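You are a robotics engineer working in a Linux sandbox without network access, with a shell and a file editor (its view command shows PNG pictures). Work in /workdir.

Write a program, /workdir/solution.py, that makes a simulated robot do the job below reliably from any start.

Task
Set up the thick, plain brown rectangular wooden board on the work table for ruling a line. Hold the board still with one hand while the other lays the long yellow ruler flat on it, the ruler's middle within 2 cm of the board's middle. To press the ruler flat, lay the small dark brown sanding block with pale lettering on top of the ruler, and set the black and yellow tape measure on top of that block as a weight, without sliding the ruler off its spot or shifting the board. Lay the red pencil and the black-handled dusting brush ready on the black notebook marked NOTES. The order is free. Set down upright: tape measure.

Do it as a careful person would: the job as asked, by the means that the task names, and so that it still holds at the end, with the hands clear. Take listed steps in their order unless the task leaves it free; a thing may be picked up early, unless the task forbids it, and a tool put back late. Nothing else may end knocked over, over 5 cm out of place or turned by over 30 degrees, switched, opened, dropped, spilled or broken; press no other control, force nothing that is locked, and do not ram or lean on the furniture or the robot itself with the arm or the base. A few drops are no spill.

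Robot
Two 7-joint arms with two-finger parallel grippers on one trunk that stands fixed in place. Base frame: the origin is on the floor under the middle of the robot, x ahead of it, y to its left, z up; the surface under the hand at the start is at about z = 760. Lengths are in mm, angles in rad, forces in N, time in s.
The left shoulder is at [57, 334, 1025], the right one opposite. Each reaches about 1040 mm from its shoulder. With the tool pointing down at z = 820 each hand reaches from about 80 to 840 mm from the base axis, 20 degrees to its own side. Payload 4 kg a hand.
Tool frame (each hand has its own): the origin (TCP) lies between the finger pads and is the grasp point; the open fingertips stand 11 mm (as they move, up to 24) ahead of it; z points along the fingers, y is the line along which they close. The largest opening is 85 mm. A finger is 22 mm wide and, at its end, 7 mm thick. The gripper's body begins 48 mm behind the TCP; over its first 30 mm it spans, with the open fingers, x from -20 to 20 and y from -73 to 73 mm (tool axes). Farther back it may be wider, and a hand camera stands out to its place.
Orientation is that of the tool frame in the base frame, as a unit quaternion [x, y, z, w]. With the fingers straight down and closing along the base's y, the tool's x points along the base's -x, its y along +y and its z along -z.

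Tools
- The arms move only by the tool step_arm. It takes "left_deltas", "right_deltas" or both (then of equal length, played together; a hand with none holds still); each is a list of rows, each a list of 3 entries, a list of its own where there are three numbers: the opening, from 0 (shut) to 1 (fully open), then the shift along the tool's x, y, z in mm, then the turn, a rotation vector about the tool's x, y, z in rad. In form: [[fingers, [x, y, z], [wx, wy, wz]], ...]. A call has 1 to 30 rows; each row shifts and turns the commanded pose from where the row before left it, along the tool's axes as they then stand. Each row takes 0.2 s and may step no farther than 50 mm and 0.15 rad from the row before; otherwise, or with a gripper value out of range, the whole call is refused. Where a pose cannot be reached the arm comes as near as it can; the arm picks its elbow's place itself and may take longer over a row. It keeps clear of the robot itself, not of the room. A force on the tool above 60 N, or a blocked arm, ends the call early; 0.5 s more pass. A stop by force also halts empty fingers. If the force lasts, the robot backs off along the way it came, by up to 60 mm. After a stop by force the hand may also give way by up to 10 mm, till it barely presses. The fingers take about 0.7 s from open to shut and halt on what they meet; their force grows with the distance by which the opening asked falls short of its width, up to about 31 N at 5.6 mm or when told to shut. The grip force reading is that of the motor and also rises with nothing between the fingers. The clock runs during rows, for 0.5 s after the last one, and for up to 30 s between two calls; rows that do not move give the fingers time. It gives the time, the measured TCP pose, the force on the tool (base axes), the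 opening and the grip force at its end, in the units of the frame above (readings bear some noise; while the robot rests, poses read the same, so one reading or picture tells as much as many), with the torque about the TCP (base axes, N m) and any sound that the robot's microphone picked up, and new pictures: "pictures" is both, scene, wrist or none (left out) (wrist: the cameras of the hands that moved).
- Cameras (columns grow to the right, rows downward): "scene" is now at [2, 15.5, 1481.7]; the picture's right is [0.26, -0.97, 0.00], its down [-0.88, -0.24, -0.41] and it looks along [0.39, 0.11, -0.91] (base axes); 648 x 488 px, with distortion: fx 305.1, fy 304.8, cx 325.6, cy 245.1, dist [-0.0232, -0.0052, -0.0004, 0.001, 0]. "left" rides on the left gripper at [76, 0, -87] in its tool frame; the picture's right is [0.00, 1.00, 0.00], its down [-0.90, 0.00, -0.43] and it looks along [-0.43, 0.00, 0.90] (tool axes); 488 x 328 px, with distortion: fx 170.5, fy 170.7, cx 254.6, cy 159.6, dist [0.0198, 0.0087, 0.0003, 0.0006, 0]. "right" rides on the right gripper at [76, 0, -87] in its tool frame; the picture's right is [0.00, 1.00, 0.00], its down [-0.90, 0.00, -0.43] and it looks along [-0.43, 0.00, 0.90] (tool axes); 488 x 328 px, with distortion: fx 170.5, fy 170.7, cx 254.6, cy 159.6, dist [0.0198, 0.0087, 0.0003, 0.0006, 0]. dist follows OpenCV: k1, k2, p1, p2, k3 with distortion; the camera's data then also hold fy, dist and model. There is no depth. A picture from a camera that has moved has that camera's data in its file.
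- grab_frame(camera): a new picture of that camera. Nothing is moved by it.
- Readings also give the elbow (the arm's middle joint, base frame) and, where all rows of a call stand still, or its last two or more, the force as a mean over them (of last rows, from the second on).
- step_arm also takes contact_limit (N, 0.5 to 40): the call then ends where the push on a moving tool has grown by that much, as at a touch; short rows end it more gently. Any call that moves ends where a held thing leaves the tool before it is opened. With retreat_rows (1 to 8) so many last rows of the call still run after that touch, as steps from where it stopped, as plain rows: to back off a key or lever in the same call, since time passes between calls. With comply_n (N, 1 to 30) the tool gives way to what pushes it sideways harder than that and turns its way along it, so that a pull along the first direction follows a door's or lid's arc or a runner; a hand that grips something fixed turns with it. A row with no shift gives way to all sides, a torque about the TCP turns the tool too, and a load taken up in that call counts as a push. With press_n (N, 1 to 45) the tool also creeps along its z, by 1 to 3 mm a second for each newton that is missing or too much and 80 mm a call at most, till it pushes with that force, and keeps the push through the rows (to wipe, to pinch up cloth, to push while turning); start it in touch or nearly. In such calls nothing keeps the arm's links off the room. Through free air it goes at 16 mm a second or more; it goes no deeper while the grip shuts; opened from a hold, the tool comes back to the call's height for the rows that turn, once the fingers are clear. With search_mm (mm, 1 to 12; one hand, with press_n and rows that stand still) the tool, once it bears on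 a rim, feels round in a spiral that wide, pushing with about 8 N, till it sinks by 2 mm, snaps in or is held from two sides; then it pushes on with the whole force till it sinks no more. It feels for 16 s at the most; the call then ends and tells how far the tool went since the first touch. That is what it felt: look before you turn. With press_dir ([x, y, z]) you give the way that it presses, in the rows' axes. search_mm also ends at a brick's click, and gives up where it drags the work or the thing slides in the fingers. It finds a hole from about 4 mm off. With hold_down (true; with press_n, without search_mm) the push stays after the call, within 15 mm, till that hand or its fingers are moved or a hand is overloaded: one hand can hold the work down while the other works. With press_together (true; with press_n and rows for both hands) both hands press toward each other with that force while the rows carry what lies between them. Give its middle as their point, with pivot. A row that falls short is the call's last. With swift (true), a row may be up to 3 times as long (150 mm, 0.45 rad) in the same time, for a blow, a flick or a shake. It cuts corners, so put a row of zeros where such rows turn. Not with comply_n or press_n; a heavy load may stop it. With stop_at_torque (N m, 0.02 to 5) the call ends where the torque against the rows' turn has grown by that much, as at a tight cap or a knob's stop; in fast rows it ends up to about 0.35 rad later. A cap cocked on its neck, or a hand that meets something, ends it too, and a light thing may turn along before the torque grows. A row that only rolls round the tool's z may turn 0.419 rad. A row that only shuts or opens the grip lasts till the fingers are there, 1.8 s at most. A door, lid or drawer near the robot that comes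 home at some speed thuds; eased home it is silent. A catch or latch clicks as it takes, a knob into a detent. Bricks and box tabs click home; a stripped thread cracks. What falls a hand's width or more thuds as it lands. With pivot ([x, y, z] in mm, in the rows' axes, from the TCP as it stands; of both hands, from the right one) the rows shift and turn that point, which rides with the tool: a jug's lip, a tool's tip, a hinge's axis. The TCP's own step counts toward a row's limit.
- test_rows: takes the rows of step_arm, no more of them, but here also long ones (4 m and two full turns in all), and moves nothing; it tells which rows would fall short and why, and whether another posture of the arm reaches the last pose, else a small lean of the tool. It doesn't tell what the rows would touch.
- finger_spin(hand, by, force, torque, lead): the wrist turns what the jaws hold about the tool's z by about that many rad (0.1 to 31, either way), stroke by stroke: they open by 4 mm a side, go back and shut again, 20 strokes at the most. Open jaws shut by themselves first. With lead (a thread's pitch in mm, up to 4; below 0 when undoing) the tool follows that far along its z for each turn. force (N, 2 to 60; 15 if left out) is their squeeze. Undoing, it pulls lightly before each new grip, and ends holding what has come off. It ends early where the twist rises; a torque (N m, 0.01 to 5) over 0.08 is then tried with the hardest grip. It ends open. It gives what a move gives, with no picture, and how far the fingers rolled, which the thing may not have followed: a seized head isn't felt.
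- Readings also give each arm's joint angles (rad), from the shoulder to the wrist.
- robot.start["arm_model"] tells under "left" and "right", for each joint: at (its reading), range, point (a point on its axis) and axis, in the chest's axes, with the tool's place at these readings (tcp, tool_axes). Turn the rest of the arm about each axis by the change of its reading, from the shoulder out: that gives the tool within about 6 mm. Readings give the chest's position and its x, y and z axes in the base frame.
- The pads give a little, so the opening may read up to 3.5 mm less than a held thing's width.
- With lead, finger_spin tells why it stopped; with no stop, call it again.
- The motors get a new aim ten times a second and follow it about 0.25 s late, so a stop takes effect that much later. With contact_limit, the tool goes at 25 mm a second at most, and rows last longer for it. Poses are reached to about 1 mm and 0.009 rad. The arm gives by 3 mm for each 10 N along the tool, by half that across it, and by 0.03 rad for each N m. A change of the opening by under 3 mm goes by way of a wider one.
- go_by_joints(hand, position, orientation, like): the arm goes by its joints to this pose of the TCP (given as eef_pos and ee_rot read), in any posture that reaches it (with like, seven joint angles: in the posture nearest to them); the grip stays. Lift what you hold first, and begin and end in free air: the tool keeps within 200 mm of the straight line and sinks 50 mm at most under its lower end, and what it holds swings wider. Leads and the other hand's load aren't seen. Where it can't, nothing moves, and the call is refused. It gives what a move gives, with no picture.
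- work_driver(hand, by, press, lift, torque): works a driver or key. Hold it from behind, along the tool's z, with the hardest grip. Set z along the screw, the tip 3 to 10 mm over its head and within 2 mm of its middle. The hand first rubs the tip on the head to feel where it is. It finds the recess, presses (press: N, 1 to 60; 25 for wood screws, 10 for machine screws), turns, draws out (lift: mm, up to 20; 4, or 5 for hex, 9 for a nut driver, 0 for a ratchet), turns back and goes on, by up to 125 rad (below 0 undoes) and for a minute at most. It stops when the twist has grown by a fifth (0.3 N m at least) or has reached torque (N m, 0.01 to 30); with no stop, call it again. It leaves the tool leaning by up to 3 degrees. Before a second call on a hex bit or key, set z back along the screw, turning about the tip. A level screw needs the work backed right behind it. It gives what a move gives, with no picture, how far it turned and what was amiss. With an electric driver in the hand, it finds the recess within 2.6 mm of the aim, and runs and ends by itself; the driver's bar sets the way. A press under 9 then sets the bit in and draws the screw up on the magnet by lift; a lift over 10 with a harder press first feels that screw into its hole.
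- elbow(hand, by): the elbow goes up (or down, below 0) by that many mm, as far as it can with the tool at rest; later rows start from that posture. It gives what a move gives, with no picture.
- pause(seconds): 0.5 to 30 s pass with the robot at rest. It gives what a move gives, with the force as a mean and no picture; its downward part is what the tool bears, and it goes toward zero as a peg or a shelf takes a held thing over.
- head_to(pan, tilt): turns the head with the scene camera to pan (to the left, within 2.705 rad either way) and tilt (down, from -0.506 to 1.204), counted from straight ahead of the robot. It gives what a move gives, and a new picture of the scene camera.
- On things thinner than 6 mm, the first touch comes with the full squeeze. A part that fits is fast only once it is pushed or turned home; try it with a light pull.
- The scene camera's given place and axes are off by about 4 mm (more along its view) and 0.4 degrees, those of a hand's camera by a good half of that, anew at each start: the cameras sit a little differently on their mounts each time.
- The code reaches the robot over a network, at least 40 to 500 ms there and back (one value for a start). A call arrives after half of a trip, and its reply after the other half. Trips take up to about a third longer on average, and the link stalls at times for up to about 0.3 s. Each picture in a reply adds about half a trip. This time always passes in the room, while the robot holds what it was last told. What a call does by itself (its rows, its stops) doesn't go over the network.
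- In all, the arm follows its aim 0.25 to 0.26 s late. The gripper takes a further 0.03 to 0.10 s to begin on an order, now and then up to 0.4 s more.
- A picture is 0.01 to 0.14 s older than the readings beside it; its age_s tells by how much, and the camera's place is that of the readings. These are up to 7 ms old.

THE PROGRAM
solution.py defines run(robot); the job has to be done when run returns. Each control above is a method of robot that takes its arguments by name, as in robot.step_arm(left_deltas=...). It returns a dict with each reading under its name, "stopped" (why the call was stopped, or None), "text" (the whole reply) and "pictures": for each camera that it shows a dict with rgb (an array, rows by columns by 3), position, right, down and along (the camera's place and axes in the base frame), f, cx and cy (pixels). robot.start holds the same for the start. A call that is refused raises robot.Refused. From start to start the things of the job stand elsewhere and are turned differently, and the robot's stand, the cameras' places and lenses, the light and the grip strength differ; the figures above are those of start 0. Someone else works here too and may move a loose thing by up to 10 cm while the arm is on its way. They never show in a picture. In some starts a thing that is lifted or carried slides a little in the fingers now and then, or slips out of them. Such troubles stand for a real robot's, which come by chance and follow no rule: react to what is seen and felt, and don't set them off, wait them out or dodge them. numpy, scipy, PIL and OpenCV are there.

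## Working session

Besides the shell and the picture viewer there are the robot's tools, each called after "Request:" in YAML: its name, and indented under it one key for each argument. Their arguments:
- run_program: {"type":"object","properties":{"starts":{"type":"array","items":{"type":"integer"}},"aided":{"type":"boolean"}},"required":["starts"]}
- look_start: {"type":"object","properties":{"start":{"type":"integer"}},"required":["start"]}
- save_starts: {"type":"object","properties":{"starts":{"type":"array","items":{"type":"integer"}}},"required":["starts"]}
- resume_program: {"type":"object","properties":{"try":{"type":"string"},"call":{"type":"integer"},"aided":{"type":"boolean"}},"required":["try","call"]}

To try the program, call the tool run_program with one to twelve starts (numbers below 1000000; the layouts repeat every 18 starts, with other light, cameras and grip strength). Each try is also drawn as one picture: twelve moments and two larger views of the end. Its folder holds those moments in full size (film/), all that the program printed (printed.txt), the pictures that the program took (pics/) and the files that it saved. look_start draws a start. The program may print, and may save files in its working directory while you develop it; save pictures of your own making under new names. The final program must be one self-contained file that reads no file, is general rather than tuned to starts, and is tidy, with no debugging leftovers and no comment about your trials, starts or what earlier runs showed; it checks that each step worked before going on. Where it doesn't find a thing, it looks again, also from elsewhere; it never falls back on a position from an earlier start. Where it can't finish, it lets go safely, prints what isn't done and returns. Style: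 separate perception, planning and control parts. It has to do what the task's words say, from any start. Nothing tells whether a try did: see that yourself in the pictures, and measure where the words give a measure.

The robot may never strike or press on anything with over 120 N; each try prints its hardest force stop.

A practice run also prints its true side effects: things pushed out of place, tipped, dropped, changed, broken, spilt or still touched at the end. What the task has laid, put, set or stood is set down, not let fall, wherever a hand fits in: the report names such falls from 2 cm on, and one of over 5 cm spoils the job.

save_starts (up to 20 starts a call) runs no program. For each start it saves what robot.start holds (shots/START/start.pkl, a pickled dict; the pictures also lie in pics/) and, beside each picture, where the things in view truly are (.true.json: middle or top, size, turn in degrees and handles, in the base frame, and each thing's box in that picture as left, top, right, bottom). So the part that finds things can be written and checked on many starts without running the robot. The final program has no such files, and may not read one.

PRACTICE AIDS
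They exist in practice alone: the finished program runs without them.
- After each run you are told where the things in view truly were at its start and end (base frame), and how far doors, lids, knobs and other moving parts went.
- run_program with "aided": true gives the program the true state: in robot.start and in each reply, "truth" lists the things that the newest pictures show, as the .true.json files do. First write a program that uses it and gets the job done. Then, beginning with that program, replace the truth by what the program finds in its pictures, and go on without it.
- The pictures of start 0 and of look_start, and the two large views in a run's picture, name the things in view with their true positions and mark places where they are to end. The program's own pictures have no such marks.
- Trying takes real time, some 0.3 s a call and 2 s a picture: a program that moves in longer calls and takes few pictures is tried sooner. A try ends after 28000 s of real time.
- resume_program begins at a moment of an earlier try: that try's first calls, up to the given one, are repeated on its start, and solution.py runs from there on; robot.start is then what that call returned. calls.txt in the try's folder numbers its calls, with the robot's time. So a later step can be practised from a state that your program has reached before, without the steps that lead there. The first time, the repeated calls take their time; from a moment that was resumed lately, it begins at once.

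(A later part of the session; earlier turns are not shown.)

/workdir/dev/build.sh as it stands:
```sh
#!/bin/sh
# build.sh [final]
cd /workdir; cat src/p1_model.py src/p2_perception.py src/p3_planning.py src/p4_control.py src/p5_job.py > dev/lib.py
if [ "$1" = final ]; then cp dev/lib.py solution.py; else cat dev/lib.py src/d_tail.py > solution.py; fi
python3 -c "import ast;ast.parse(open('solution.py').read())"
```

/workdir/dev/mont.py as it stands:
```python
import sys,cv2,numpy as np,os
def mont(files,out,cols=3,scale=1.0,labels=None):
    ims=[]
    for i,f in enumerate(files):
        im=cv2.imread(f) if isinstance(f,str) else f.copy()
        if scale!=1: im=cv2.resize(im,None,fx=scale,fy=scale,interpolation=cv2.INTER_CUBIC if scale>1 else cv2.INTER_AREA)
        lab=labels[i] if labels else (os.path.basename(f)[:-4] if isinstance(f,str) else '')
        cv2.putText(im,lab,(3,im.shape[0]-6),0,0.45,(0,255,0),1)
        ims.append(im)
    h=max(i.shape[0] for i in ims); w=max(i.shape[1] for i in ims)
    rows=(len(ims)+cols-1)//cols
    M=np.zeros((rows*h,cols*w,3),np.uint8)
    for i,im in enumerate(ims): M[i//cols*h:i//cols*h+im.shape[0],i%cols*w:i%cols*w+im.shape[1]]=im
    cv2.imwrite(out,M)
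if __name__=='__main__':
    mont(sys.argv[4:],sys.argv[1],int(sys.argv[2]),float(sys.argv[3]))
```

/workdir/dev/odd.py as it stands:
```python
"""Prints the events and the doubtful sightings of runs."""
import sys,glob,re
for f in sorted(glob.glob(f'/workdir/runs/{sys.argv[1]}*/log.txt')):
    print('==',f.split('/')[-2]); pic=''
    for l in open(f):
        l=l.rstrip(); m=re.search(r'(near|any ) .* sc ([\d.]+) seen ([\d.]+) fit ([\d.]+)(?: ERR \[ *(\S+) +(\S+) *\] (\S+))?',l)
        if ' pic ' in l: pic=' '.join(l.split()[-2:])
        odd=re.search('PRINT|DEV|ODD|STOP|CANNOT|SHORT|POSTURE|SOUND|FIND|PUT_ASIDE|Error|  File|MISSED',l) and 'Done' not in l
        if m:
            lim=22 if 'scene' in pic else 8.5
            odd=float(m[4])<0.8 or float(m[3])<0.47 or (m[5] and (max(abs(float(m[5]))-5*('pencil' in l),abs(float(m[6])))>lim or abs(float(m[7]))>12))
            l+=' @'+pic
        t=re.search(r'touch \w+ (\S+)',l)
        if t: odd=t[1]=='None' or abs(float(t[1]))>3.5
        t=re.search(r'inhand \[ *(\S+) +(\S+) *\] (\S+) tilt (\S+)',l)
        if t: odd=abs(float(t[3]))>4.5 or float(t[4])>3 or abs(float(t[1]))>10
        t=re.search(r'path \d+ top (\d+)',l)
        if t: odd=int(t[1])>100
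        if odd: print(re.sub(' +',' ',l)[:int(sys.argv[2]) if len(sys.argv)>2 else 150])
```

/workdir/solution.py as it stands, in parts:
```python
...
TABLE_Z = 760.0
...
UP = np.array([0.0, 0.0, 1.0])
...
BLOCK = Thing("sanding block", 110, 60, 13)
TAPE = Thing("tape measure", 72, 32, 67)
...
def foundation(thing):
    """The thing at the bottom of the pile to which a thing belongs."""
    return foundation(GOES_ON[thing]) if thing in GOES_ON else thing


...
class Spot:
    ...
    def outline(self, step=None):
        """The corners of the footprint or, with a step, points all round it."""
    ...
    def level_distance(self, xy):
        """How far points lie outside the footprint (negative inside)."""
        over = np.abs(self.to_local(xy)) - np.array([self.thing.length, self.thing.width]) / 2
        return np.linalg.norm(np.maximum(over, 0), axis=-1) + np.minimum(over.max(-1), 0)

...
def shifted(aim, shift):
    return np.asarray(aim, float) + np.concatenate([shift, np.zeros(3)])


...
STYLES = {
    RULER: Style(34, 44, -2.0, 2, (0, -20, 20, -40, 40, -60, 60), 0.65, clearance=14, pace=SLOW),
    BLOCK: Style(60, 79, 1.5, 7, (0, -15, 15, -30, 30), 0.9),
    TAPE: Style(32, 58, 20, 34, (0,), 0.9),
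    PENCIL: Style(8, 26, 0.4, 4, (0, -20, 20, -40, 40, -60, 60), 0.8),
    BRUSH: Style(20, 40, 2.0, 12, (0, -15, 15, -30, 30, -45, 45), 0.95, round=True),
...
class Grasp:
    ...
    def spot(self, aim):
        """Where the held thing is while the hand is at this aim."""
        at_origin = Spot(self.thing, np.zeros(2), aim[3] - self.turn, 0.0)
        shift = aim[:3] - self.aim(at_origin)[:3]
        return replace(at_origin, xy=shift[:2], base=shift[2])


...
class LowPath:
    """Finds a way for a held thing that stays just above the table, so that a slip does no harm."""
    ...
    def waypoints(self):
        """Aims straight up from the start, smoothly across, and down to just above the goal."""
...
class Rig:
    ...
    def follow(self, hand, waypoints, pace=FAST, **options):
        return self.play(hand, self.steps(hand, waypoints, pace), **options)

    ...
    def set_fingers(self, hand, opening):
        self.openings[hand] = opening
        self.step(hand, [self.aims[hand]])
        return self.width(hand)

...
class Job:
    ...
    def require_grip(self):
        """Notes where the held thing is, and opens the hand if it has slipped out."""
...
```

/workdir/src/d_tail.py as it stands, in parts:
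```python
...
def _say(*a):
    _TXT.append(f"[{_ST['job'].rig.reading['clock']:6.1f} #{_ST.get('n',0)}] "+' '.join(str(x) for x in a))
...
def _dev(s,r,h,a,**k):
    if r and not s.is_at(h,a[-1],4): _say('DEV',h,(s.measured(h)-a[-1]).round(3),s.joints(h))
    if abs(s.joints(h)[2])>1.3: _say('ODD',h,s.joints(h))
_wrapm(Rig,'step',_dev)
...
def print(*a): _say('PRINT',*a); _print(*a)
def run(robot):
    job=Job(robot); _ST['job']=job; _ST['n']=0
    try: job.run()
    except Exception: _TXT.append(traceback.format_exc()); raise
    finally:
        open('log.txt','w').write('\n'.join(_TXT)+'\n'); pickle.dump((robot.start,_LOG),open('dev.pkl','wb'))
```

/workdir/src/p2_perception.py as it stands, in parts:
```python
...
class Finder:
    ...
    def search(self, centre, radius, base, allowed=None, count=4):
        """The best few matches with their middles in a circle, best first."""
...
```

```bash
cd /workdir; python3 dev/odd.py 019 150 | head -70
```

```text
== 019_start10
[ 44.2 #15] inhand [3.5 0.4] -1.2 tilt 15
[ 96.3 #38] DEV left [ 1.41 -1.18 4. -0. -0. -0. ] [-0.88 0.22 0.14 1.58 -0.03 1.34 0.03]
[ 151.2 #63] DEV right [-0.6 -0.2 -4.4 -0. -0. 0. ] [ 0.25 0.82 -0.19 1.41 -0.34 1.31 -0.77]
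[ 154.9 #64] DEV right [-0.05 0.82 -4.67 0. 0. 0. ] [-0.27 0.87 -0.19 1.03 0.05 0.79 0.2 ]
[ 156.7 #66] DEV right [ 0.49 0.03 -4.07 0. 0. -0. ] [-0.21 1.18 -0.16 0.71 0.06 0.79 0.2 ]
[ 159.7 #68] DEV right [ 0.59 -0.63 -3.93 0. -0. -0. ] [-0.21 1.23 -0.16 0.73 0.06 0.72 0.21]
[ 177.5 #73] DEV right [ 2.7 2.93 -0.97 -0. 0. 0. ] [ 0.17 0.69 -0.68 2.04 0.53 0.19 0.25]
[ 177.5 #74] near board [385. 44.] 81 z760 sc 0.60 seen 0.34 fit 1.08 ERR [ 0.4 -0.1] -0 dz 0 tilt 0 @16 right
[ 179.1 #75] DEV right [ 3. 2.33 -1.27 -0.01 0. 0. ] [ 0.18 0.7 -0.67 2.04 0.53 0.17 0.24]
[ 206.9 #87] DEV left [-3.81 0.19 1.69 -0. 0. 0. ] [-0.08 0.55 -0.16 2.08 0.17 0.53 1.54]
[ 215.2 #91] touch left 4.5 [-0.19 0.53 0. -0.01 0. ]
[ 219.8 #95] near sandin [384. 47.] 80 z793 sc 0.61 seen 0.44 fit 0.91 ERR [0.7 1. ] -1 dz 0 tilt 0 @21 left
[ 227.4 #98] near tape m [386. 40.] 247 z806 sc 0.86 seen 1.00 fit 0.86 ERR [8.3 3.2] -14 dz 0 tilt 1 @22 scene
== 019_start11
[ 13.3 #5] any pencil [ 210. -167.] 95 z760 sc 0.73 seen 1.00 fit 0.73 ERR [-1.2 7.1] 1 dz 0 tilt 0 @0 scene
[ 193.1 #75] near board [307. 39.] -1 z760 sc 0.62 seen 0.35 fit 1.16 ERR [-2.1 0.9] 0 dz 0 tilt 0 @16 right
[ 230.4 #95] near sandin [307. 43.] -0 z793 sc 0.66 seen 0.44 fit 1.07 ERR [0.2 2.1] 1 dz 0 tilt 0 @21 right
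== 019_start3
[ 49.8 #16] inhand [-3.8 0.3] -0.3 tilt 16
[ 162.6 #60] DEV left [ 4.03 0.72 -2.49 0.01 -0. -0.01] [ 0.37 0.58 -0.2 1.47 -0.15 1.5 -0.56]
[ 207.2 #79] DEV right [ 0.1 0. -4.3 -0. 0. 0. ] [ 0.49 0.54 -1.04 2.25 1.16 0.62 0.23]
[ 213.2 #80] DEV right [-0.73 1.25 -4.4 0. 0. -0. ] [-0.09 1.12 -0.53 0.44 0.48 1.56 -0.1 ]
[ 232.9 #89] DEV right [ 0.41 1.87 -5.3 -0. 0. 0.01] [ 0.84 0.69 -0.44 1.73 0.5 0.81 -1.51]
[ 232.9 #90] near board [284. 86.] 2 z760 sc 0.63 seen 0.38 fit 1.10 ERR [1.3 2.2] 1 dz 0 tilt 0 @19 right
[ 243.2 #96] near ruler [379. 92.] 2 z790 sc 0.64 seen 0.35 fit 1.20 ERR [-92.1 -3.2] -0 dz 0 tilt 0 @20 right
[ 256.0 #100] DEV left [-3.99 -0.24 -0.71 0.01 -0.01 -0. ] [-0.59 0.5 0.29 1.8 -0.19 0.86 0.96]
[ 268.5 #105] near board [285. 88.] 1 z760 sc 0.66 seen 0.45 fit 1.07 ERR [2.4 3.7] 0 dz 0 tilt 0 @23 left
[ 279.3 #111] near ruler [287. 90.] 2 z790 sc 0.61 seen 0.55 fit 0.79 ERR [-0. -3.7] -0 dz 0 tilt 0 @24 left
[ 279.3 #111] near sandin [289. 92.] 2 z793 sc 0.66 seen 0.44 fit 1.08 ERR [2.9 4.4] 0 dz 0 tilt 0 @24 left
== 019_start4
[ 13.0 #5] any tape m [397. 427.] 342 z760 sc 0.92 seen 1.00 fit 0.92 ERR [2.3 2.5] -13 dz 0 tilt 1 @0 scene
[ 31.7 #9] near pencil [398. -82.] 94 z760 sc 0.79 seen 0.68 fit 1.02 ERR [14.4 2. ] 0 dz 0 tilt 0 @2 left
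[ 31.7 #9] PRINT Setback: the pencil has moved.
[ 34.5 #10] FIND pencil
[ 86.5 #38] near notebo [ 262. -149.] 103 z760 sc 0.63 seen 0.46 fit 0.95 ERR [ 0.3 -4. ] 0 dz 0 tilt 0 @10 left
[ 106.9 #45] DEV left [ 0.41 -1.49 6.59 -0.01 0.01 -0. ] [-0.35 0.21 -0.1 1.92 0.03 1.02 0.56]
[ 109.8 #47] DEV left [ 3.86 0.55 -2.41 0. -0. -0. ] [-0.34 0.36 -0.09 2.06 0.05 0.73 0.3 ]
[ 114.7 #49] DEV left [ 2.37 -0.17 -4.01 0.01 -0.01 -0. ] [-0.33 0.53 -0.07 2.15 0.09 0.46 0.33]
[ 116.0 #50] DEV left [ 2.87 0.33 -3.71 0. -0. -0. ] [-0.34 0.53 -0.08 2.15 0.09 0.47 0.33]
[ 121.6 #51] DEV left [ 3.21 2.31 -3.91 -0. -0. -0.01] [ 0.13 0.91 -0.22 1.22 0.21 1.03 0.41]
[ 122.9 #52] DEV left [ 2.91 1.01 -3.81 -0. -0. -0.01] [ 0.13 0.91 -0.22 1.23 0.21 1.02 0.41]
[ 150.3 #62] DEV right [ 1.19 -0.62 -4.13 -0. -0. -0. ] [ 1.03 0.49 -0.09 2.32 0.83 -0.3 1.18]
[ 160.7 #66] DEV left [-2.21 -3.53 1.41 0.01 0.01 0.01] [ 0.15 0.15 -0.36 2.01 -0.05 1.12 -0.61]
[ 168.2 #70] DEV left [-2.88 -3.59 -1.19 -0. 0. -0. ] [-0.71 0.51 0.26 2.12 -0.35 0.69 -0.33]
[ 171.7 #72] DEV left [-3.27 -4.79 -1.01 -0. 0. -0. ] [-0.73 0.58 0.23 2.15 -0.39 0.6 -0.29]
[ 202.8 #85] DEV right [-0.8 0.4 -4.2 -0. 0. -0.01] [ 0.97 0.44 -0.18 2.31 0.87 -0.23 1.11]
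[ 229.3 #96] near board [268. 180.] 7 z760 sc 0.64 seen 0.38 fit 1.15 ERR [-0.8 1.1] 0 dz 0 tilt 0 @22 right
```

```bash
cd /workdir; cat > src/x_drop.py <<'E'

# ---- experiment: lets each thing go once, part of the way over its destination ----
_DROPPED=[]; _carry=Job.carry
def _dropping(self,target):
    g,rig=self.grasp,self.rig
    if g.thing not in DROP or _DROPPED.count(g.thing)>=DROP[g.thing] or target.base==TABLE_Z: return _carry(self,target)
    _DROPPED.append(g.thing); rng=np.random.default_rng(int(abs(self.robot.start['left_eef_pos'][0]*10))+len(_DROPPED))
    way=LowPath(self.planner,g,rig.aims[g.hand],target,rig.aims.get(self.holder)).waypoints()
    base=self.scene.spots[foundation(g.thing)]
    if g.thing is TAPE: base=self.scene.spots[BLOCK]
    touching=[i for i,w in enumerate(way) if base.level_distance(g.spot(w).outline(step=5)).min()<-4 and base.level_distance(g.spot(w).xy)>(4 if g.thing is TAPE else -25)]
    if not touching: return _carry(self,target)
    i=int(rng.choice(touching)); rig.follow(g.hand,way[:i+1],STYLES[g.thing].pace)
    _say('PRINT DROP',g.thing.name,'middle outside by',base.level_distance(g.spot(way[i]).xy).round())
    rig.set_fingers(g.hand,STYLES[g.thing].opening); rig.follow(g.hand,[shifted(rig.aims[g.hand],70*UP)]); rig.set_fingers(g.hand,0); self.require_grip()
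Job.carry=_dropping
E
sed -i 's/ if not s.is_at(h,a\[-1\],4)/XX/; s/not s.is_at(h,a\[-1\],4)/not s.is_at(h,a[-1],8)/' src/d_tail.py; dev/build.sh; (cat src/x_drop.py; echo "DROP={PENCIL:1,BRUSH:1,RULER:2,BLOCK:1}") >> solution.py; python3 dev/mock.py 0 12 | tail
```

```text
   [fell dusting brush 24 ]
Setback: the dusting brush slipped out of the fingers.
   [fell ruler 16 ]
Setback: the ruler slipped out of the fingers.
   [fell ruler 15 ]
Setback: the ruler slipped out of the fingers.
   [fell sanding block 20 ]
Setback: the sanding block slipped out of the fingers.
Done.
12 OK clock 300 cpu 15 least gap 58
```

Request:
run_program:
  starts: [12,15,17]
  aided: true

```text
start 12: the program ran to its end; ended at 773 s after 433 calls; force stops 0; side effects: none; picture: runs/020_start12/film.png
truly, at the start (base frame, mm): ruler middle [297.0, 269.0, 761.0], turned -90.0 degrees; mahogany blank middle [416.0, 136.0, 775.0], turned 78.0 degrees; sanding block middle [885.0, -330.0, 766.0], turned -86.0 degrees; tape measure middle [361.0, 355.0, 793.0], turned -68.0 degrees; pencil middle [296.0, -44.0, 764.0], turned -102.0 degrees; notebook middle [466.0, -194.0, 766.0], turned -111.0 degrees; dusting brush middle [747.0, 107.0, 771.0], turned -15.0 degrees; microfibre cloth middle [691.0, -144.0, 778.0], its own corners [[621.0, -85.0, 793.0], [637.0, -217.0, 763.0], [779.0, -158.0, 777.0], [742.0, -93.0, 786.0]], 43% lying open; oil spray button middle [761.0, -200.0, 877.0], slid to -0.0 (shut 0.0, open 5.0); fretboard oil bottle middle [761.0, -200.0, 813.0], turned 175.0 degrees; file case lid middle [721.0, -12.0, 763.0], turned to 180.0 degrees (shut 0.0, open 180.0); parts box lid middle [810.0, -188.0, 783.0], turned -84.0 degrees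; small parts box middle [810.0, -188.0, 770.0], turned -84.0 degrees; nut file middle [764.0, -17.0, 766.0], turned -89.0 degrees; file case middle [779.0, -12.0, 766.0], turned -90.0 degrees; nut file middle [779.0, -15.0, 766.0], turned -90.0 degrees
truly, at the end (base frame, mm): ruler middle [417.0, 134.0, 791.0], turned -102.0 degrees; mahogany blank middle [416.0, 136.0, 775.0], turned 78.0 degrees; sanding block middle [494.0, 78.0, 781.0], turned -12.0 degrees; tape measure middle [478.0, 428.0, 793.0], turned -45.0 degrees; pencil middle [468.0, -169.0, 777.0], turned -21.0 degrees; notebook middle [466.0, -194.0, 766.0], turned -111.0 degrees; dusting brush middle [459.0, -224.0, 784.0], turned -21.0 degrees
truly, parts that move: oil spray button slides from 0 (shut) to 5 (open) mm: -0 at the start, -0 to -0 on the way, -0 at the end; file case lid turns from 0 (shut) to 180 (open) degrees: 180 at the start, 180 to 180 on the way, 180 at the end; sanitiser lid turns from 0 (shut) to 100 (open) degrees: -0 at the start, -0 to -0 on the way, -0 at the end; wrench case lid turns from 0 (shut) to 180 (open) degrees: 180 at the start, 180 to 180 on the way, 180 at the end; winder chuck turns from 0 (shut) to 360 (open) degrees: -0 at the start, -0 to -0 on the way, -0 at the end; sanitiser start button slides from 0 (shut) to 1 (open) mm: -0 at the start, -0 to -0 on the way, -0 at the end; winder trigger slides from 0 (shut) to 4 (open) mm: -0 at the start, -0 to -0 on the way, -0 at the end; sixth tuning peg turns from 0 (shut) to 360 (open) degrees: 0 at the start, 0 to 0 on the way, 0 at the end
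Setback: the pencil slipped out of the fingers.
Setback: the dusting brush slipped out of the fingers.
Setback: the ruler slipped out of the fingers.
Setback: the ruler slipped out of the fingers.
Setback: the sanding block slipped out of the fingers.
Setback: the sanding block has moved.
Setback: the fingers met the sanding block.
Setback: the fingers met the sanding block.
Setback: the fingers met the sanding block.
Setback: the fingers met the sanding block.
Setback: the sanding block has moved.
Setback: the sanding block has moved.
Setback: the sanding block has moved.
Setback: the sanding block has moved.
Setback: the fingers met the sanding block.
Setback: the fingers met the sanding block.
Setback: the fingers met the sanding block.
Setback: the fingers met the sanding block.
Setback: the fingers met the sanding block.
Setback: the fingers met the sanding block.
Setback: the fingers met the sanding block.
Setback: the fingers met the sanding block.
Setback: the sanding block has moved.
Setback: the sanding block has moved.
Setback: the fingers met the sanding block.
Setback: the fingers met the sanding block.
Setback: the fingers met the sanding block.
Setback: the sanding block has moved.
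Setback: the fingers met the sanding block.
Not done: the sanding block is not seen to lie on the ruler.
Not done: the tape measure is not seen to lie on the sanding block.

start 15: the program ran to its end; ended at 462 s after 220 calls; force stops 0; side effects: none; picture: runs/020_start15/film.png
truly, at the start (base frame, mm): ruler middle [316.0, 375.0, 761.0], turned -90.0 degrees; mahogany blank middle [377.0, 90.0, 775.0], turned 149.0 degrees; sanding block middle [885.0, -330.0, 766.0], turned -86.0 degrees; tape measure middle [428.0, 314.0, 793.0], turned -171.0 degrees; pencil middle [420.0, -60.0, 764.0], turned 0.0 degrees; notebook middle [451.0, -203.0, 766.0], turned -105.0 degrees; dusting brush middle [747.0, 107.0, 771.0], turned -15.0 degrees; oil spray button middle [760.0, -200.0, 877.0], slid to -0.0 (shut 0.0, open 5.0); microfibre cloth middle [691.0, -144.0, 778.0], its own corners [[621.0, -85.0, 793.0], [637.0, -217.0, 763.0], [778.0, -159.0, 777.0], [742.0, -93.0, 786.0]], 43% lying open; wrench case lid middle [720.0, 307.0, 765.0], turned to 180.0 degrees (shut 0.0, open 180.0); guitar pick middle [719.0, 313.0, 764.0], turned -85.0 degrees; long hex key middle [735.0, 283.0, 766.0], turned -67.0 degrees; fretboard oil bottle middle [760.0, -200.0, 813.0], turned 175.0 degrees; sanitiser lid middle [704.0, 424.0, 781.0], turned to -0.0 degrees (shut 0.0, open 100.0); long hex bit middle [775.0, 280.0, 783.0], turned -90.0 degrees; sanitiser box middle [707.0, 424.0, 765.0], turned -90.0 degrees
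truly, at the end (base frame, mm): ruler middle [379.0, 91.0, 791.0], turned -32.0 degrees; mahogany blank middle [377.0, 90.0, 775.0], turned 149.0 degrees; sanding block middle [375.0, 91.0, 799.0], turned -117.0 degrees; tape measure middle [380.0, 96.0, 839.0], turned 148.0 degrees; pencil middle [445.0, -228.0, 777.0], turned -14.0 degrees; notebook middle [451.0, -203.0, 766.0], turned -105.0 degrees; dusting brush middle [466.0, -180.0, 784.0], turned -15.0 degrees
truly, parts that move: oil spray button slides from 0 (shut) to 5 (open) mm: -0 at the start, -0 to -0 on the way, -0 at the end; wrench case lid turns from 0 (shut) to 180 (open) degrees: 180 at the start, 180 to 180 on the way, 180 at the end; sanitiser lid turns from 0 (shut) to 100 (open) degrees: -0 at the start, -0 to -0 on the way, -0 at the end; file case lid turns from 0 (shut) to 180 (open) degrees: 180 at the start, 180 to 180 on the way, 180 at the end; winder chuck turns from 0 (shut) to 360 (open) degrees: -0 at the start, -0 to -0 on the way, -0 at the end; first tuning peg turns from 0 (shut) to 360 (open) degrees: 0 at the start, 0 to 0 on the way, 0 at the end; sixth tuning peg turns from 0 (shut) to 360 (open) degrees: 0 at the start, 0 to 0 on the way, 0 at the end; fifth tuning peg turns from 0 (shut) to 360 (open) degrees: 0 at the start, 0 to 0 on the way, 0 at the end
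Setback: the pencil slipped out of the fingers.
Setback: the dusting brush slipped out of the fingers.
Setback: the ruler slipped out of the fingers.
Setback: the ruler slipped out of the fingers.
Setback: the sanding block slipped out of the fingers.
Done.

start 17: the program ran to its end; ended at 456 s after 240 calls; force stops 0; side effects: none; picture: runs/020_start17/film.png
truly, at the start (base frame, mm): ruler middle [259.0, 567.0, 761.0], turned -90.0 degrees; mahogany blank middle [258.0, 194.0, 775.0], turned 77.0 degrees; sanding block middle [785.0, -330.0, 766.0], turned -86.0 degrees; tape measure middle [347.0, 408.0, 793.0], turned -54.0 degrees; pencil middle [245.0, 39.0, 764.0], turned -170.0 degrees; notebook middle [274.0, -187.0, 766.0], turned -80.0 degrees; dusting brush middle [647.0, 107.0, 771.0], turned -15.0 degrees; oil spray button middle [660.0, -200.0, 877.0], slid to -0.0 (shut 0.0, open 5.0); microfibre cloth middle [591.0, -144.0, 778.0], its own corners [[521.0, -85.0, 793.0], [537.0, -217.0, 763.0], [678.0, -159.0, 777.0], [642.0, -93.0, 786.0]], 43% lying open; fretboard oil bottle middle [660.0, -200.0, 813.0], turned 175.0 degrees; parts box lid middle [710.0, -188.0, 783.0], turned -84.0 degrees; file case lid middle [621.0, -12.0, 763.0], turned to 180.0 degrees (shut 0.0, open 180.0); small parts box middle [710.0, -188.0, 770.0], turned -84.0 degrees; nut file middle [664.0, -17.0, 766.0], turned -89.0 degrees; file case middle [679.0, -12.0, 766.0], turned -90.0 degrees; wax block middle [738.0, -215.0, 770.0], turned -90.0 degrees
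truly, at the end (base frame, mm): ruler middle [256.0, 191.0, 791.0], turned -103.0 degrees; mahogany blank middle [258.0, 194.0, 775.0], turned 77.0 degrees; sanding block middle [255.0, 189.0, 799.0], turned -13.0 degrees; tape measure middle [264.0, 198.0, 839.0], turned -98.0 degrees; pencil middle [284.0, -218.0, 777.0], turned -170.0 degrees; notebook middle [274.0, -187.0, 766.0], turned -79.0 degrees; dusting brush middle [266.0, -162.0, 784.0], turned 11.0 degrees; bench tuner middle [510.0, 925.0, 777.0], turned -82.0 degrees
truly, parts that move: oil spray button slides from 0 (shut) to 5 (open) mm: -0 at the start, -0 to -0 on the way, -0 at the end; file case lid turns from 0 (shut) to 180 (open) degrees: 180 at the start, 180 to 180 on the way, 180 at the end; sanitiser lid turns from 0 (shut) to 100 (open) degrees: -0 at the start, -0 to -0 on the way, -0 at the end; winder chuck turns from 0 (shut) to 360 (open) degrees: -0 at the start, -0 to -0 on the way, -0 at the end; wrench case lid turns from 0 (shut) to 180 (open) degrees: 180 at the start, 180 to 180 on the way, 180 at the end; winder trigger slides from 0 (shut) to 4 (open) mm: -0 at the start, -0 to -0 on the way, -0 at the end; sanitiser start button slides from 0 (shut) to 1 (open) mm: -0 at the start, -0 to -0 on the way, -0 at the end; capo lever turns from 0 (shut) to 30 (open) degrees: -0 at the start, -0 to -0 on the way, -0 at the end
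Setback: the pencil slipped out of the fingers.
Setback: the dusting brush slipped out of the fingers.
Setback: the ruler slipped out of the fingers.
Setback: the ruler slipped out of the fingers.
Setback: the sanding block slipped out of the fingers.
Done.
```

```bash
cd /workdir; python3 dev/odd.py 020 130 | grep -v FIND | head -90
```

```text
== 020_start12
[ 47.9 #15] PRINT DROP pencil middle outside by 4.0
[ 52.9 #19] PRINT Setback: the pencil slipped out of the fingers.
[ 56.2 #22] near pencil [ 376. -110.] 111 z760 sc 0.68 seen 0.45 fit 1.12 ERR [ 4.8 -2.2] 1 dz 1 tilt 7 @3 left
[ 59.0 #24] near pencil [ 376. -110.] 111 z760 sc 0.68 seen 0.45 fit 1.12 ERR [ 4.8 -2.2] 1 dz 1 tilt 7 @4 left
[ 61.8 #26] near pencil [ 376. -110.] 111 z760 sc 0.60 seen 0.28 fit 1.22 ERR [ 4.8 -2.2] 1 dz 1 tilt 7 @5 left
[ 73.8 #32] inhand [4.4 0. ] 9.9 tilt 8
[ 106.5 #47] PRINT DROP dusting brush middle outside by -16.0
[ 111.8 #51] PRINT Setback: the dusting brush slipped out of the fingers.
[ 128.5 #60] touch left None [-0.26 0.03 0. 0. -0. ]
[ 132.9 #64] near notebo [ 467. -197.] 159 z760 sc 0.66 seen 0.42 fit 1.12 ERR [ 2.5 -2.7] 0 dz 0 tilt 0 @13 left
[ 217.7 #101] PRINT DROP ruler middle outside by -3.0
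[ 223.0 #105] PRINT Setback: the ruler slipped out of the fingers.
[ 271.5 #128] PRINT DROP ruler middle outside by -4.0
[ 276.9 #132] PRINT Setback: the ruler slipped out of the fingers.
[ 340.6 #161] near ruler [420. 143.] 78 z790 sc 0.84 seen 0.84 fit 0.95 ERR [-9.7 0.9] 0 dz 0 tilt 0 @32 left
[ 373.0 #173] PRINT DROP sanding block middle outside by -1.0
[ 378.7 #177] PRINT Setback: the sanding block slipped out of the fingers.
[ 382.0 #180] near sandin [490. 77.] 95 z760 sc 0.69 seen 0.68 fit 0.84 ERR [-1.5 -1.3] 17 dz 0 tilt 34 @35 right
[ 385.9 #181] ODD right [-0.78 1.36 -1.61 1.7 0.69 0.98 0.95]
[ 388.8 #184] PRINT Setback: the sanding block has moved.
[ 401.7 #192] touch right 30.0 [-0.56 -2.46 -0. -0. -0. ]
[ 401.7 #192] PRINT Setback: the fingers met the sanding block.
[ 412.6 #200] touch right 30.1 [ 0.38 0.94 -0. -0. 0. ]
[ 412.6 #200] PRINT Setback: the fingers met the sanding block.
[ 433.6 #209] touch left 29.9 [-2.22 -0.17 -0. -0. 0. ]
[ 433.6 #209] PRINT Setback: the fingers met the sanding block.
[ 454.1 #218] touch right 30.1 [ 1.78 1.64 -0. -0. 0. ]
[ 454.1 #218] PRINT Setback: the fingers met the sanding block.
[ 472.4 #226] near sandin [493. 120.] 108 z760 sc 0.71 seen 0.61 fit 0.96 ERR [40.8 6.7] 30 dz 0 tilt 33 @52 left
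[ 472.4 #226] PRINT Setback: the sanding block has moved.
[ 482.8 #233] near sandin [493. 120.] 108 z760 sc 0.72 seen 0.62 fit 0.95 ERR [40.6 7. ] 30 dz 0 tilt 33 @55 left
[ 482.8 #233] PRINT Setback: the sanding block has moved.
[ 493.2 #240] near sandin [493. 121.] 108 z760 sc 0.71 seen 0.60 fit 0.96 ERR [41.8 6.5] 30 dz 0 tilt 33 @58 left
[ 493.2 #240] PRINT Setback: the sanding block has moved.
[ 503.2 #247] near sandin [493. 119.] 108 z760 sc 0.72 seen 0.62 fit 0.96 ERR [39.9 6. ] 30 dz 0 tilt 33 @61 left
[ 503.2 #247] PRINT Setback: the sanding block has moved.
[ 515.7 #255] touch left 30.1 [-3.02 2.44 -0. 0. 0. ]
[ 515.7 #255] PRINT Setback: the fingers met the sanding block.
[ 532.4 #263] touch left 30.0 [ 0.32 -0.69 0. 0. -0. ]
[ 532.4 #263] PRINT Setback: the fingers met the sanding block.
[ 552.8 #272] touch right 30.3 [ 2.05 0.89 0.03 -0. 0. ]
[ 552.8 #272] PRINT Setback: the fingers met the sanding block.
[ 574.2 #281] touch left 30.3 [-0.85 -0.31 -0. -0.01 -0. ]
[ 574.2 #281] PRINT Setback: the fingers met the sanding block.
[ 585.7 #289] touch left 30.2 [-1.01 -0.71 -0. 0. -0. ]
[ 585.7 #289] PRINT Setback: the fingers met the sanding block.
[ 601.6 #297] touch left 30.1 [ 0.08 4.74 0.01 -0. 0. ]
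[ 601.6 #297] PRINT Setback: the fingers met the sanding block.
[ 621.3 #306] touch right 30.3 [-0.54 0.81 0. 0. -0. ]
[ 621.3 #306] PRINT Setback: the fingers met the sanding block.
[ 636.8 #312] near sandin [495. 88.] 69 z760 sc 0.70 seen 0.67 fit 0.88 ERR [ 8.9 -0.1] -9 dz 0 tilt 31 @84 left
[ 639.2 #314] near sandin [495. 88.] -291 z760 sc 0.69 seen 0.68 fit 0.85 ERR [ 8.9 -0.1] -9 dz 0 tilt 31 @85 left
[ 642.0 #315] touch left 30.1 [-1.6 1.05 0. -0. -0. ]
[ 642.0 #315] PRINT Setback: the fingers met the sanding block.
[ 646.5 #318] near sandin [495. 88.] -291 z760 sc 0.71 seen 0.67 fit 0.89 ERR [9.9 0.1] -9 dz 0 tilt 31 @86 left
[ 649.6 #320] near sandin [497. 70.] 91 z760 sc 0.71 seen 0.76 fit 0.82 ERR [-6.9 -5.1] 13 dz 0 tilt 31 @87 left
[ 649.6 #320] PRINT Setback: the sanding block has moved.
[ 662.6 #323] near sandin [497. 89.] 66 z760 sc 0.73 seen 0.66 fit 0.94 ERR [11.4 -1.5] -12 dz 0 tilt 31 @88 right
[ 662.6 #323] PRINT Setback: the sanding block has moved.
[ 680.0 #329] touch left 30.0 [-0.03 -0.14 -0. -0. -0. ]
[ 680.0 #329] PRINT Setback: the fingers met the sanding block.
[ 693.1 #337] touch left 30.0 [ 0.63 0.3 0. 0.01 -0. ]
[ 693.1 #337] PRINT Setback: the fingers met the sanding block.
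[ 711.8 #346] touch right 30.2 [-2.27 1.1 0. -0. 0. ]
[ 711.8 #346] PRINT Setback: the fingers met the sanding block.
[ 730.9 #354] near sandin [494. 117.] 107 z760 sc 0.71 seen 0.62 fit 0.95 ERR [37.8 7.7] 29 dz 0 tilt 31 @99 left
[ 730.9 #354] PRINT Setback: the sanding block has moved.
[ 751.8 #363] touch right 30.2 [0.96 6.1 0.01 0. 0. ]
[ 751.8 #363] PRINT Setback: the fingers met the sanding block.
[ 772.4 #371] PRINT Not done: the sanding block is not seen to lie on the ruler.
[ 772.4 #371] PRINT Not done: the tape measure is not seen to lie on the sanding block.
== 020_start15
[ 46.7 #15] PRINT DROP pencil middle outside by 4.0
[ 52.3 #19] PRINT Setback: the pencil slipped out of the fingers.
[ 73.7 #32] inhand [-4.6 0.1] -3.0 tilt 41
[ 108.2 #47] path 485 top 101
[ 113.4 #48] PRINT DROP dusting brush middle outside by 3.0
[ 120.0 #52] PRINT Setback: the dusting brush slipped out of the fingers.
[ 204.3 #89] STOP step_arm stopped in row 5 (left hand): the held thing left the tool; the commanded pose is now the measured one
[ 204.3 #89] MISSED left [-33.7 170.03 -9.25 -0.61 0. -0. ] [-0.94 0.51 -0.68 2.33 0.19 0.47 1.68]
[ 204.3 #89] PRINT DROP ruler middle outside by 24.0
[ 210.2 #93] PRINT Setback: the ruler slipped out of the fingers.
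[ 223.8 #97] ODD right [-1.85 0.52 -1.34 1.58 0.52 1.45 -0.53]
[ 257.8 #109] ODD left [-1.63 0.87 -1.85 2.06 0.61 1.33 1.08]
[ 260.4 #111] ODD left [-1.31 0.96 -1.39 2.35 1.02 0.86 0.75]
[ 271.7 #117] STOP step_arm stopped in row 10 (left hand): the held thing left the tool; the commanded pose is now the measured on
[ 271.7 #117] ODD left [-1.2 0.85 -1.34 2.36 0.98 0.73 0.52]
[ 271.7 #117] MISSED left [-1.47 23.26 -3.43 -0.01 0. 0.01] [-1.2 0.85 -1.34 2.36 0.98 0.73 0.52]
[ 271.7 #117] PRINT DROP ruler middle outside by 124.0
```

```bash
cd /workdir; python3 dev/odd.py 020_start17 130 | grep -v FIND | head -30;  python3 dev/odd.py 020_start15 130 | grep -v FIND | tail -n +18 | head -14; python3 dev/show.py 020_start12 35 52
```

```text
== 020_start17
[ 44.6 #15] PRINT DROP pencil middle outside by -4.0
[ 49.1 #19] PRINT Setback: the pencil slipped out of the fingers.
[ 66.2 #32] inhand [6.4 0.2] 0.3 tilt 19
[ 100.7 #48] PRINT DROP dusting brush middle outside by -2.0
[ 105.2 #52] PRINT Setback: the dusting brush slipped out of the fingers.
[ 129.1 #62] touch right None [ 0.68 -0.09 -0. -0. 0. ]
[ 156.1 #75] near tape m [352. 400.] 301 z760 sc 0.92 seen 1.00 fit 0.92 ERR [ 9.3 -0.3] -5 dz 0 tilt 1 @15 left
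[ 158.0 #77] near tape m [350. 400.] 306 z760 sc 0.96 seen 1.00 fit 0.96 ERR [ 8.7 -2. ] 0 dz 0 tilt 1 @16 left
[ 179.2 #86] near tape m [393. 766.] 318 z760 sc 0.94 seen 1.00 fit 0.94 ERR [ 8.6 -2. ] 3 dz 0 tilt 1 @17 left
[ 222.6 #104] PRINT DROP ruler middle outside by -24.0
[ 227.4 #108] PRINT Setback: the ruler slipped out of the fingers.
[ 243.8 #114] ODD right [-1.84 0.61 -1.45 1.55 0.6 1.52 -0.61]
[ 248.3 #115] ODD right [-0.65 0.64 -1.75 1.93 0.64 1.4 0.13]
[ 252.3 #116] ODD right [ 0.69 1.13 -1.56 1.16 1.15 1.74 1.79]
[ 274.0 #129] touch left None [-0.35 0.66 0. 0. 0. ]
[ 276.9 #132] PRINT DROP ruler middle outside by -20.0
[ 281.4 #136] PRINT Setback: the ruler slipped out of the fingers.
[ 329.8 #156] touch right None [ 0.01 0.31 -0. -0. -0. ]
[ 383.2 #179] PRINT DROP sanding block middle outside by -10.0
[ 388.3 #183] PRINT Setback: the sanding block slipped out of the fingers.
[ 403.4 #196] near board [257. 193.] 77 z760 sc 0.58 seen 0.32 fit 1.04 ERR [-1.8 1. ] -0 dz 0 tilt 0 @38 right
[ 448.0 #218] near tape m [262. 188.] 263 z806 sc 1.00 seen 1.00 fit 1.00 ERR [ 9.8 -0.2] 1 dz 0 tilt 0 @43 left
[ 271.7 #117] PRINT DROP ruler middle outside by 124.0
[ 273.1 #118] ODD left [-1.2 0.85 -1.35 2.36 0.98 0.74 0.53]
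[ 274.5 #119] ODD left [-1.35 0.79 -1.62 2.25 0.73 0.94 0.66]
[ 276.0 #120] ODD left [-1.35 0.79 -1.61 2.25 0.73 0.95 0.66]
[ 277.5 #121] ODD left [-1.35 0.79 -1.61 2.25 0.73 0.95 0.66]
[ 277.5 #121] PRINT Setback: the ruler slipped out of the fingers.
[ 279.1 #122] ODD left [-1.4 0.76 -1.74 2.11 0.62 1.12 0.74]
[ 320.9 #134] ODD left [-0.4 0.32 -1.32 2.08 0.54 0.82 -0.67]
[ 324.0 #136] ODD left [-1.46 1. -1.93 2.04 0.75 1.41 0.71]
[ 326.6 #138] ODD left [-1.21 1.14 -1.53 2.3 1.16 1.04 0.4 ]
[ 329.8 #140] ODD left [-1.18 1.18 -1.45 2.32 1.26 1. 0.36]
[ 332.4 #141] ODD left [-1.18 1.19 -1.44 2.33 1.28 0.99 0.36]
[ 333.5 #142] ODD left [-1.19 1.19 -1.44 2.33 1.28 0.99 0.37]
[ 334.9 #143] ODD left [-1.19 1.19 -1.44 2.33 1.28 0.99 0.37]
```

View /workdir/view/a.png

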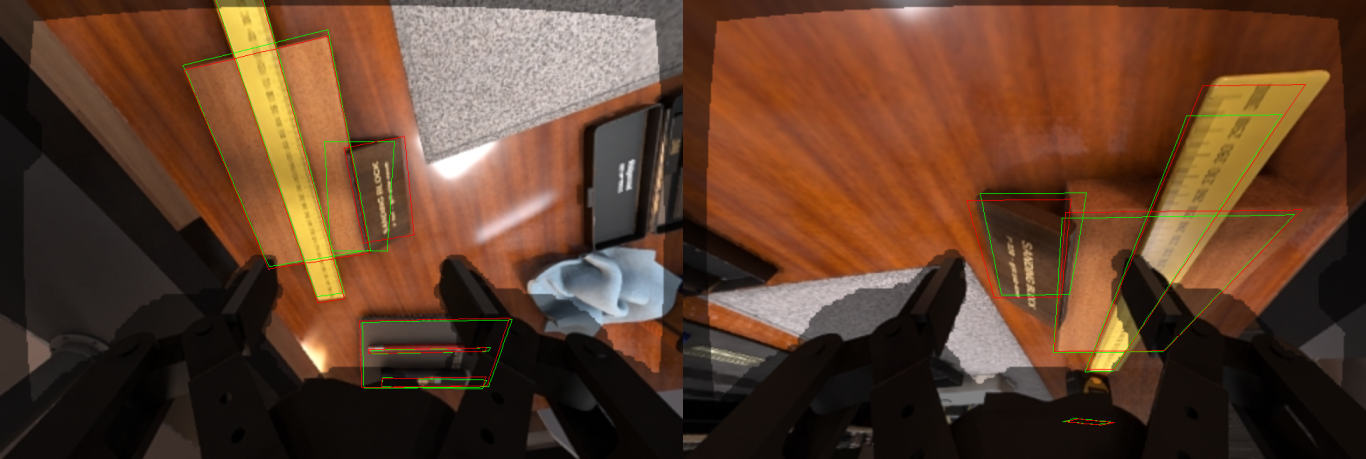

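```bash
cd /workdir; sed -i "s/if abs(s.joints(h)\[2\])>1.3/if abs(s.joints(h)[2])>2.2/" src/d_tail.py; dev/build.sh; rm -rf runs/018_*; cat > dev/brief.py <<'E'
"""brief.py pattern: only the events that matter."""
import sys,subprocess,re
out=subprocess.run(['python3','/workdir/dev/odd.py',sys.argv[1],'135'],capture_output=True,text=True).stdout
for l in out.splitlines():
    m=re.search(r'seen ([\d.]+) fit ([\d.]+)(?: ERR \[ *(\S+) +(\S+) *\] (\S+))?',l)
    if m and float(m[1])<0.47 and float(m[2])>0.8 and m[3] and max(abs(float(m[3])),abs(float(m[4])))<9: continue
    if m and 'tape' in l and m[3] and abs(float(m[5]))<20 and float(m[2])>0.8 and max(abs(float(m[3])),abs(float(m[4])))<11: continue
    if 'FIND' not in l: print(l)
E
```

```text
(no output)
```

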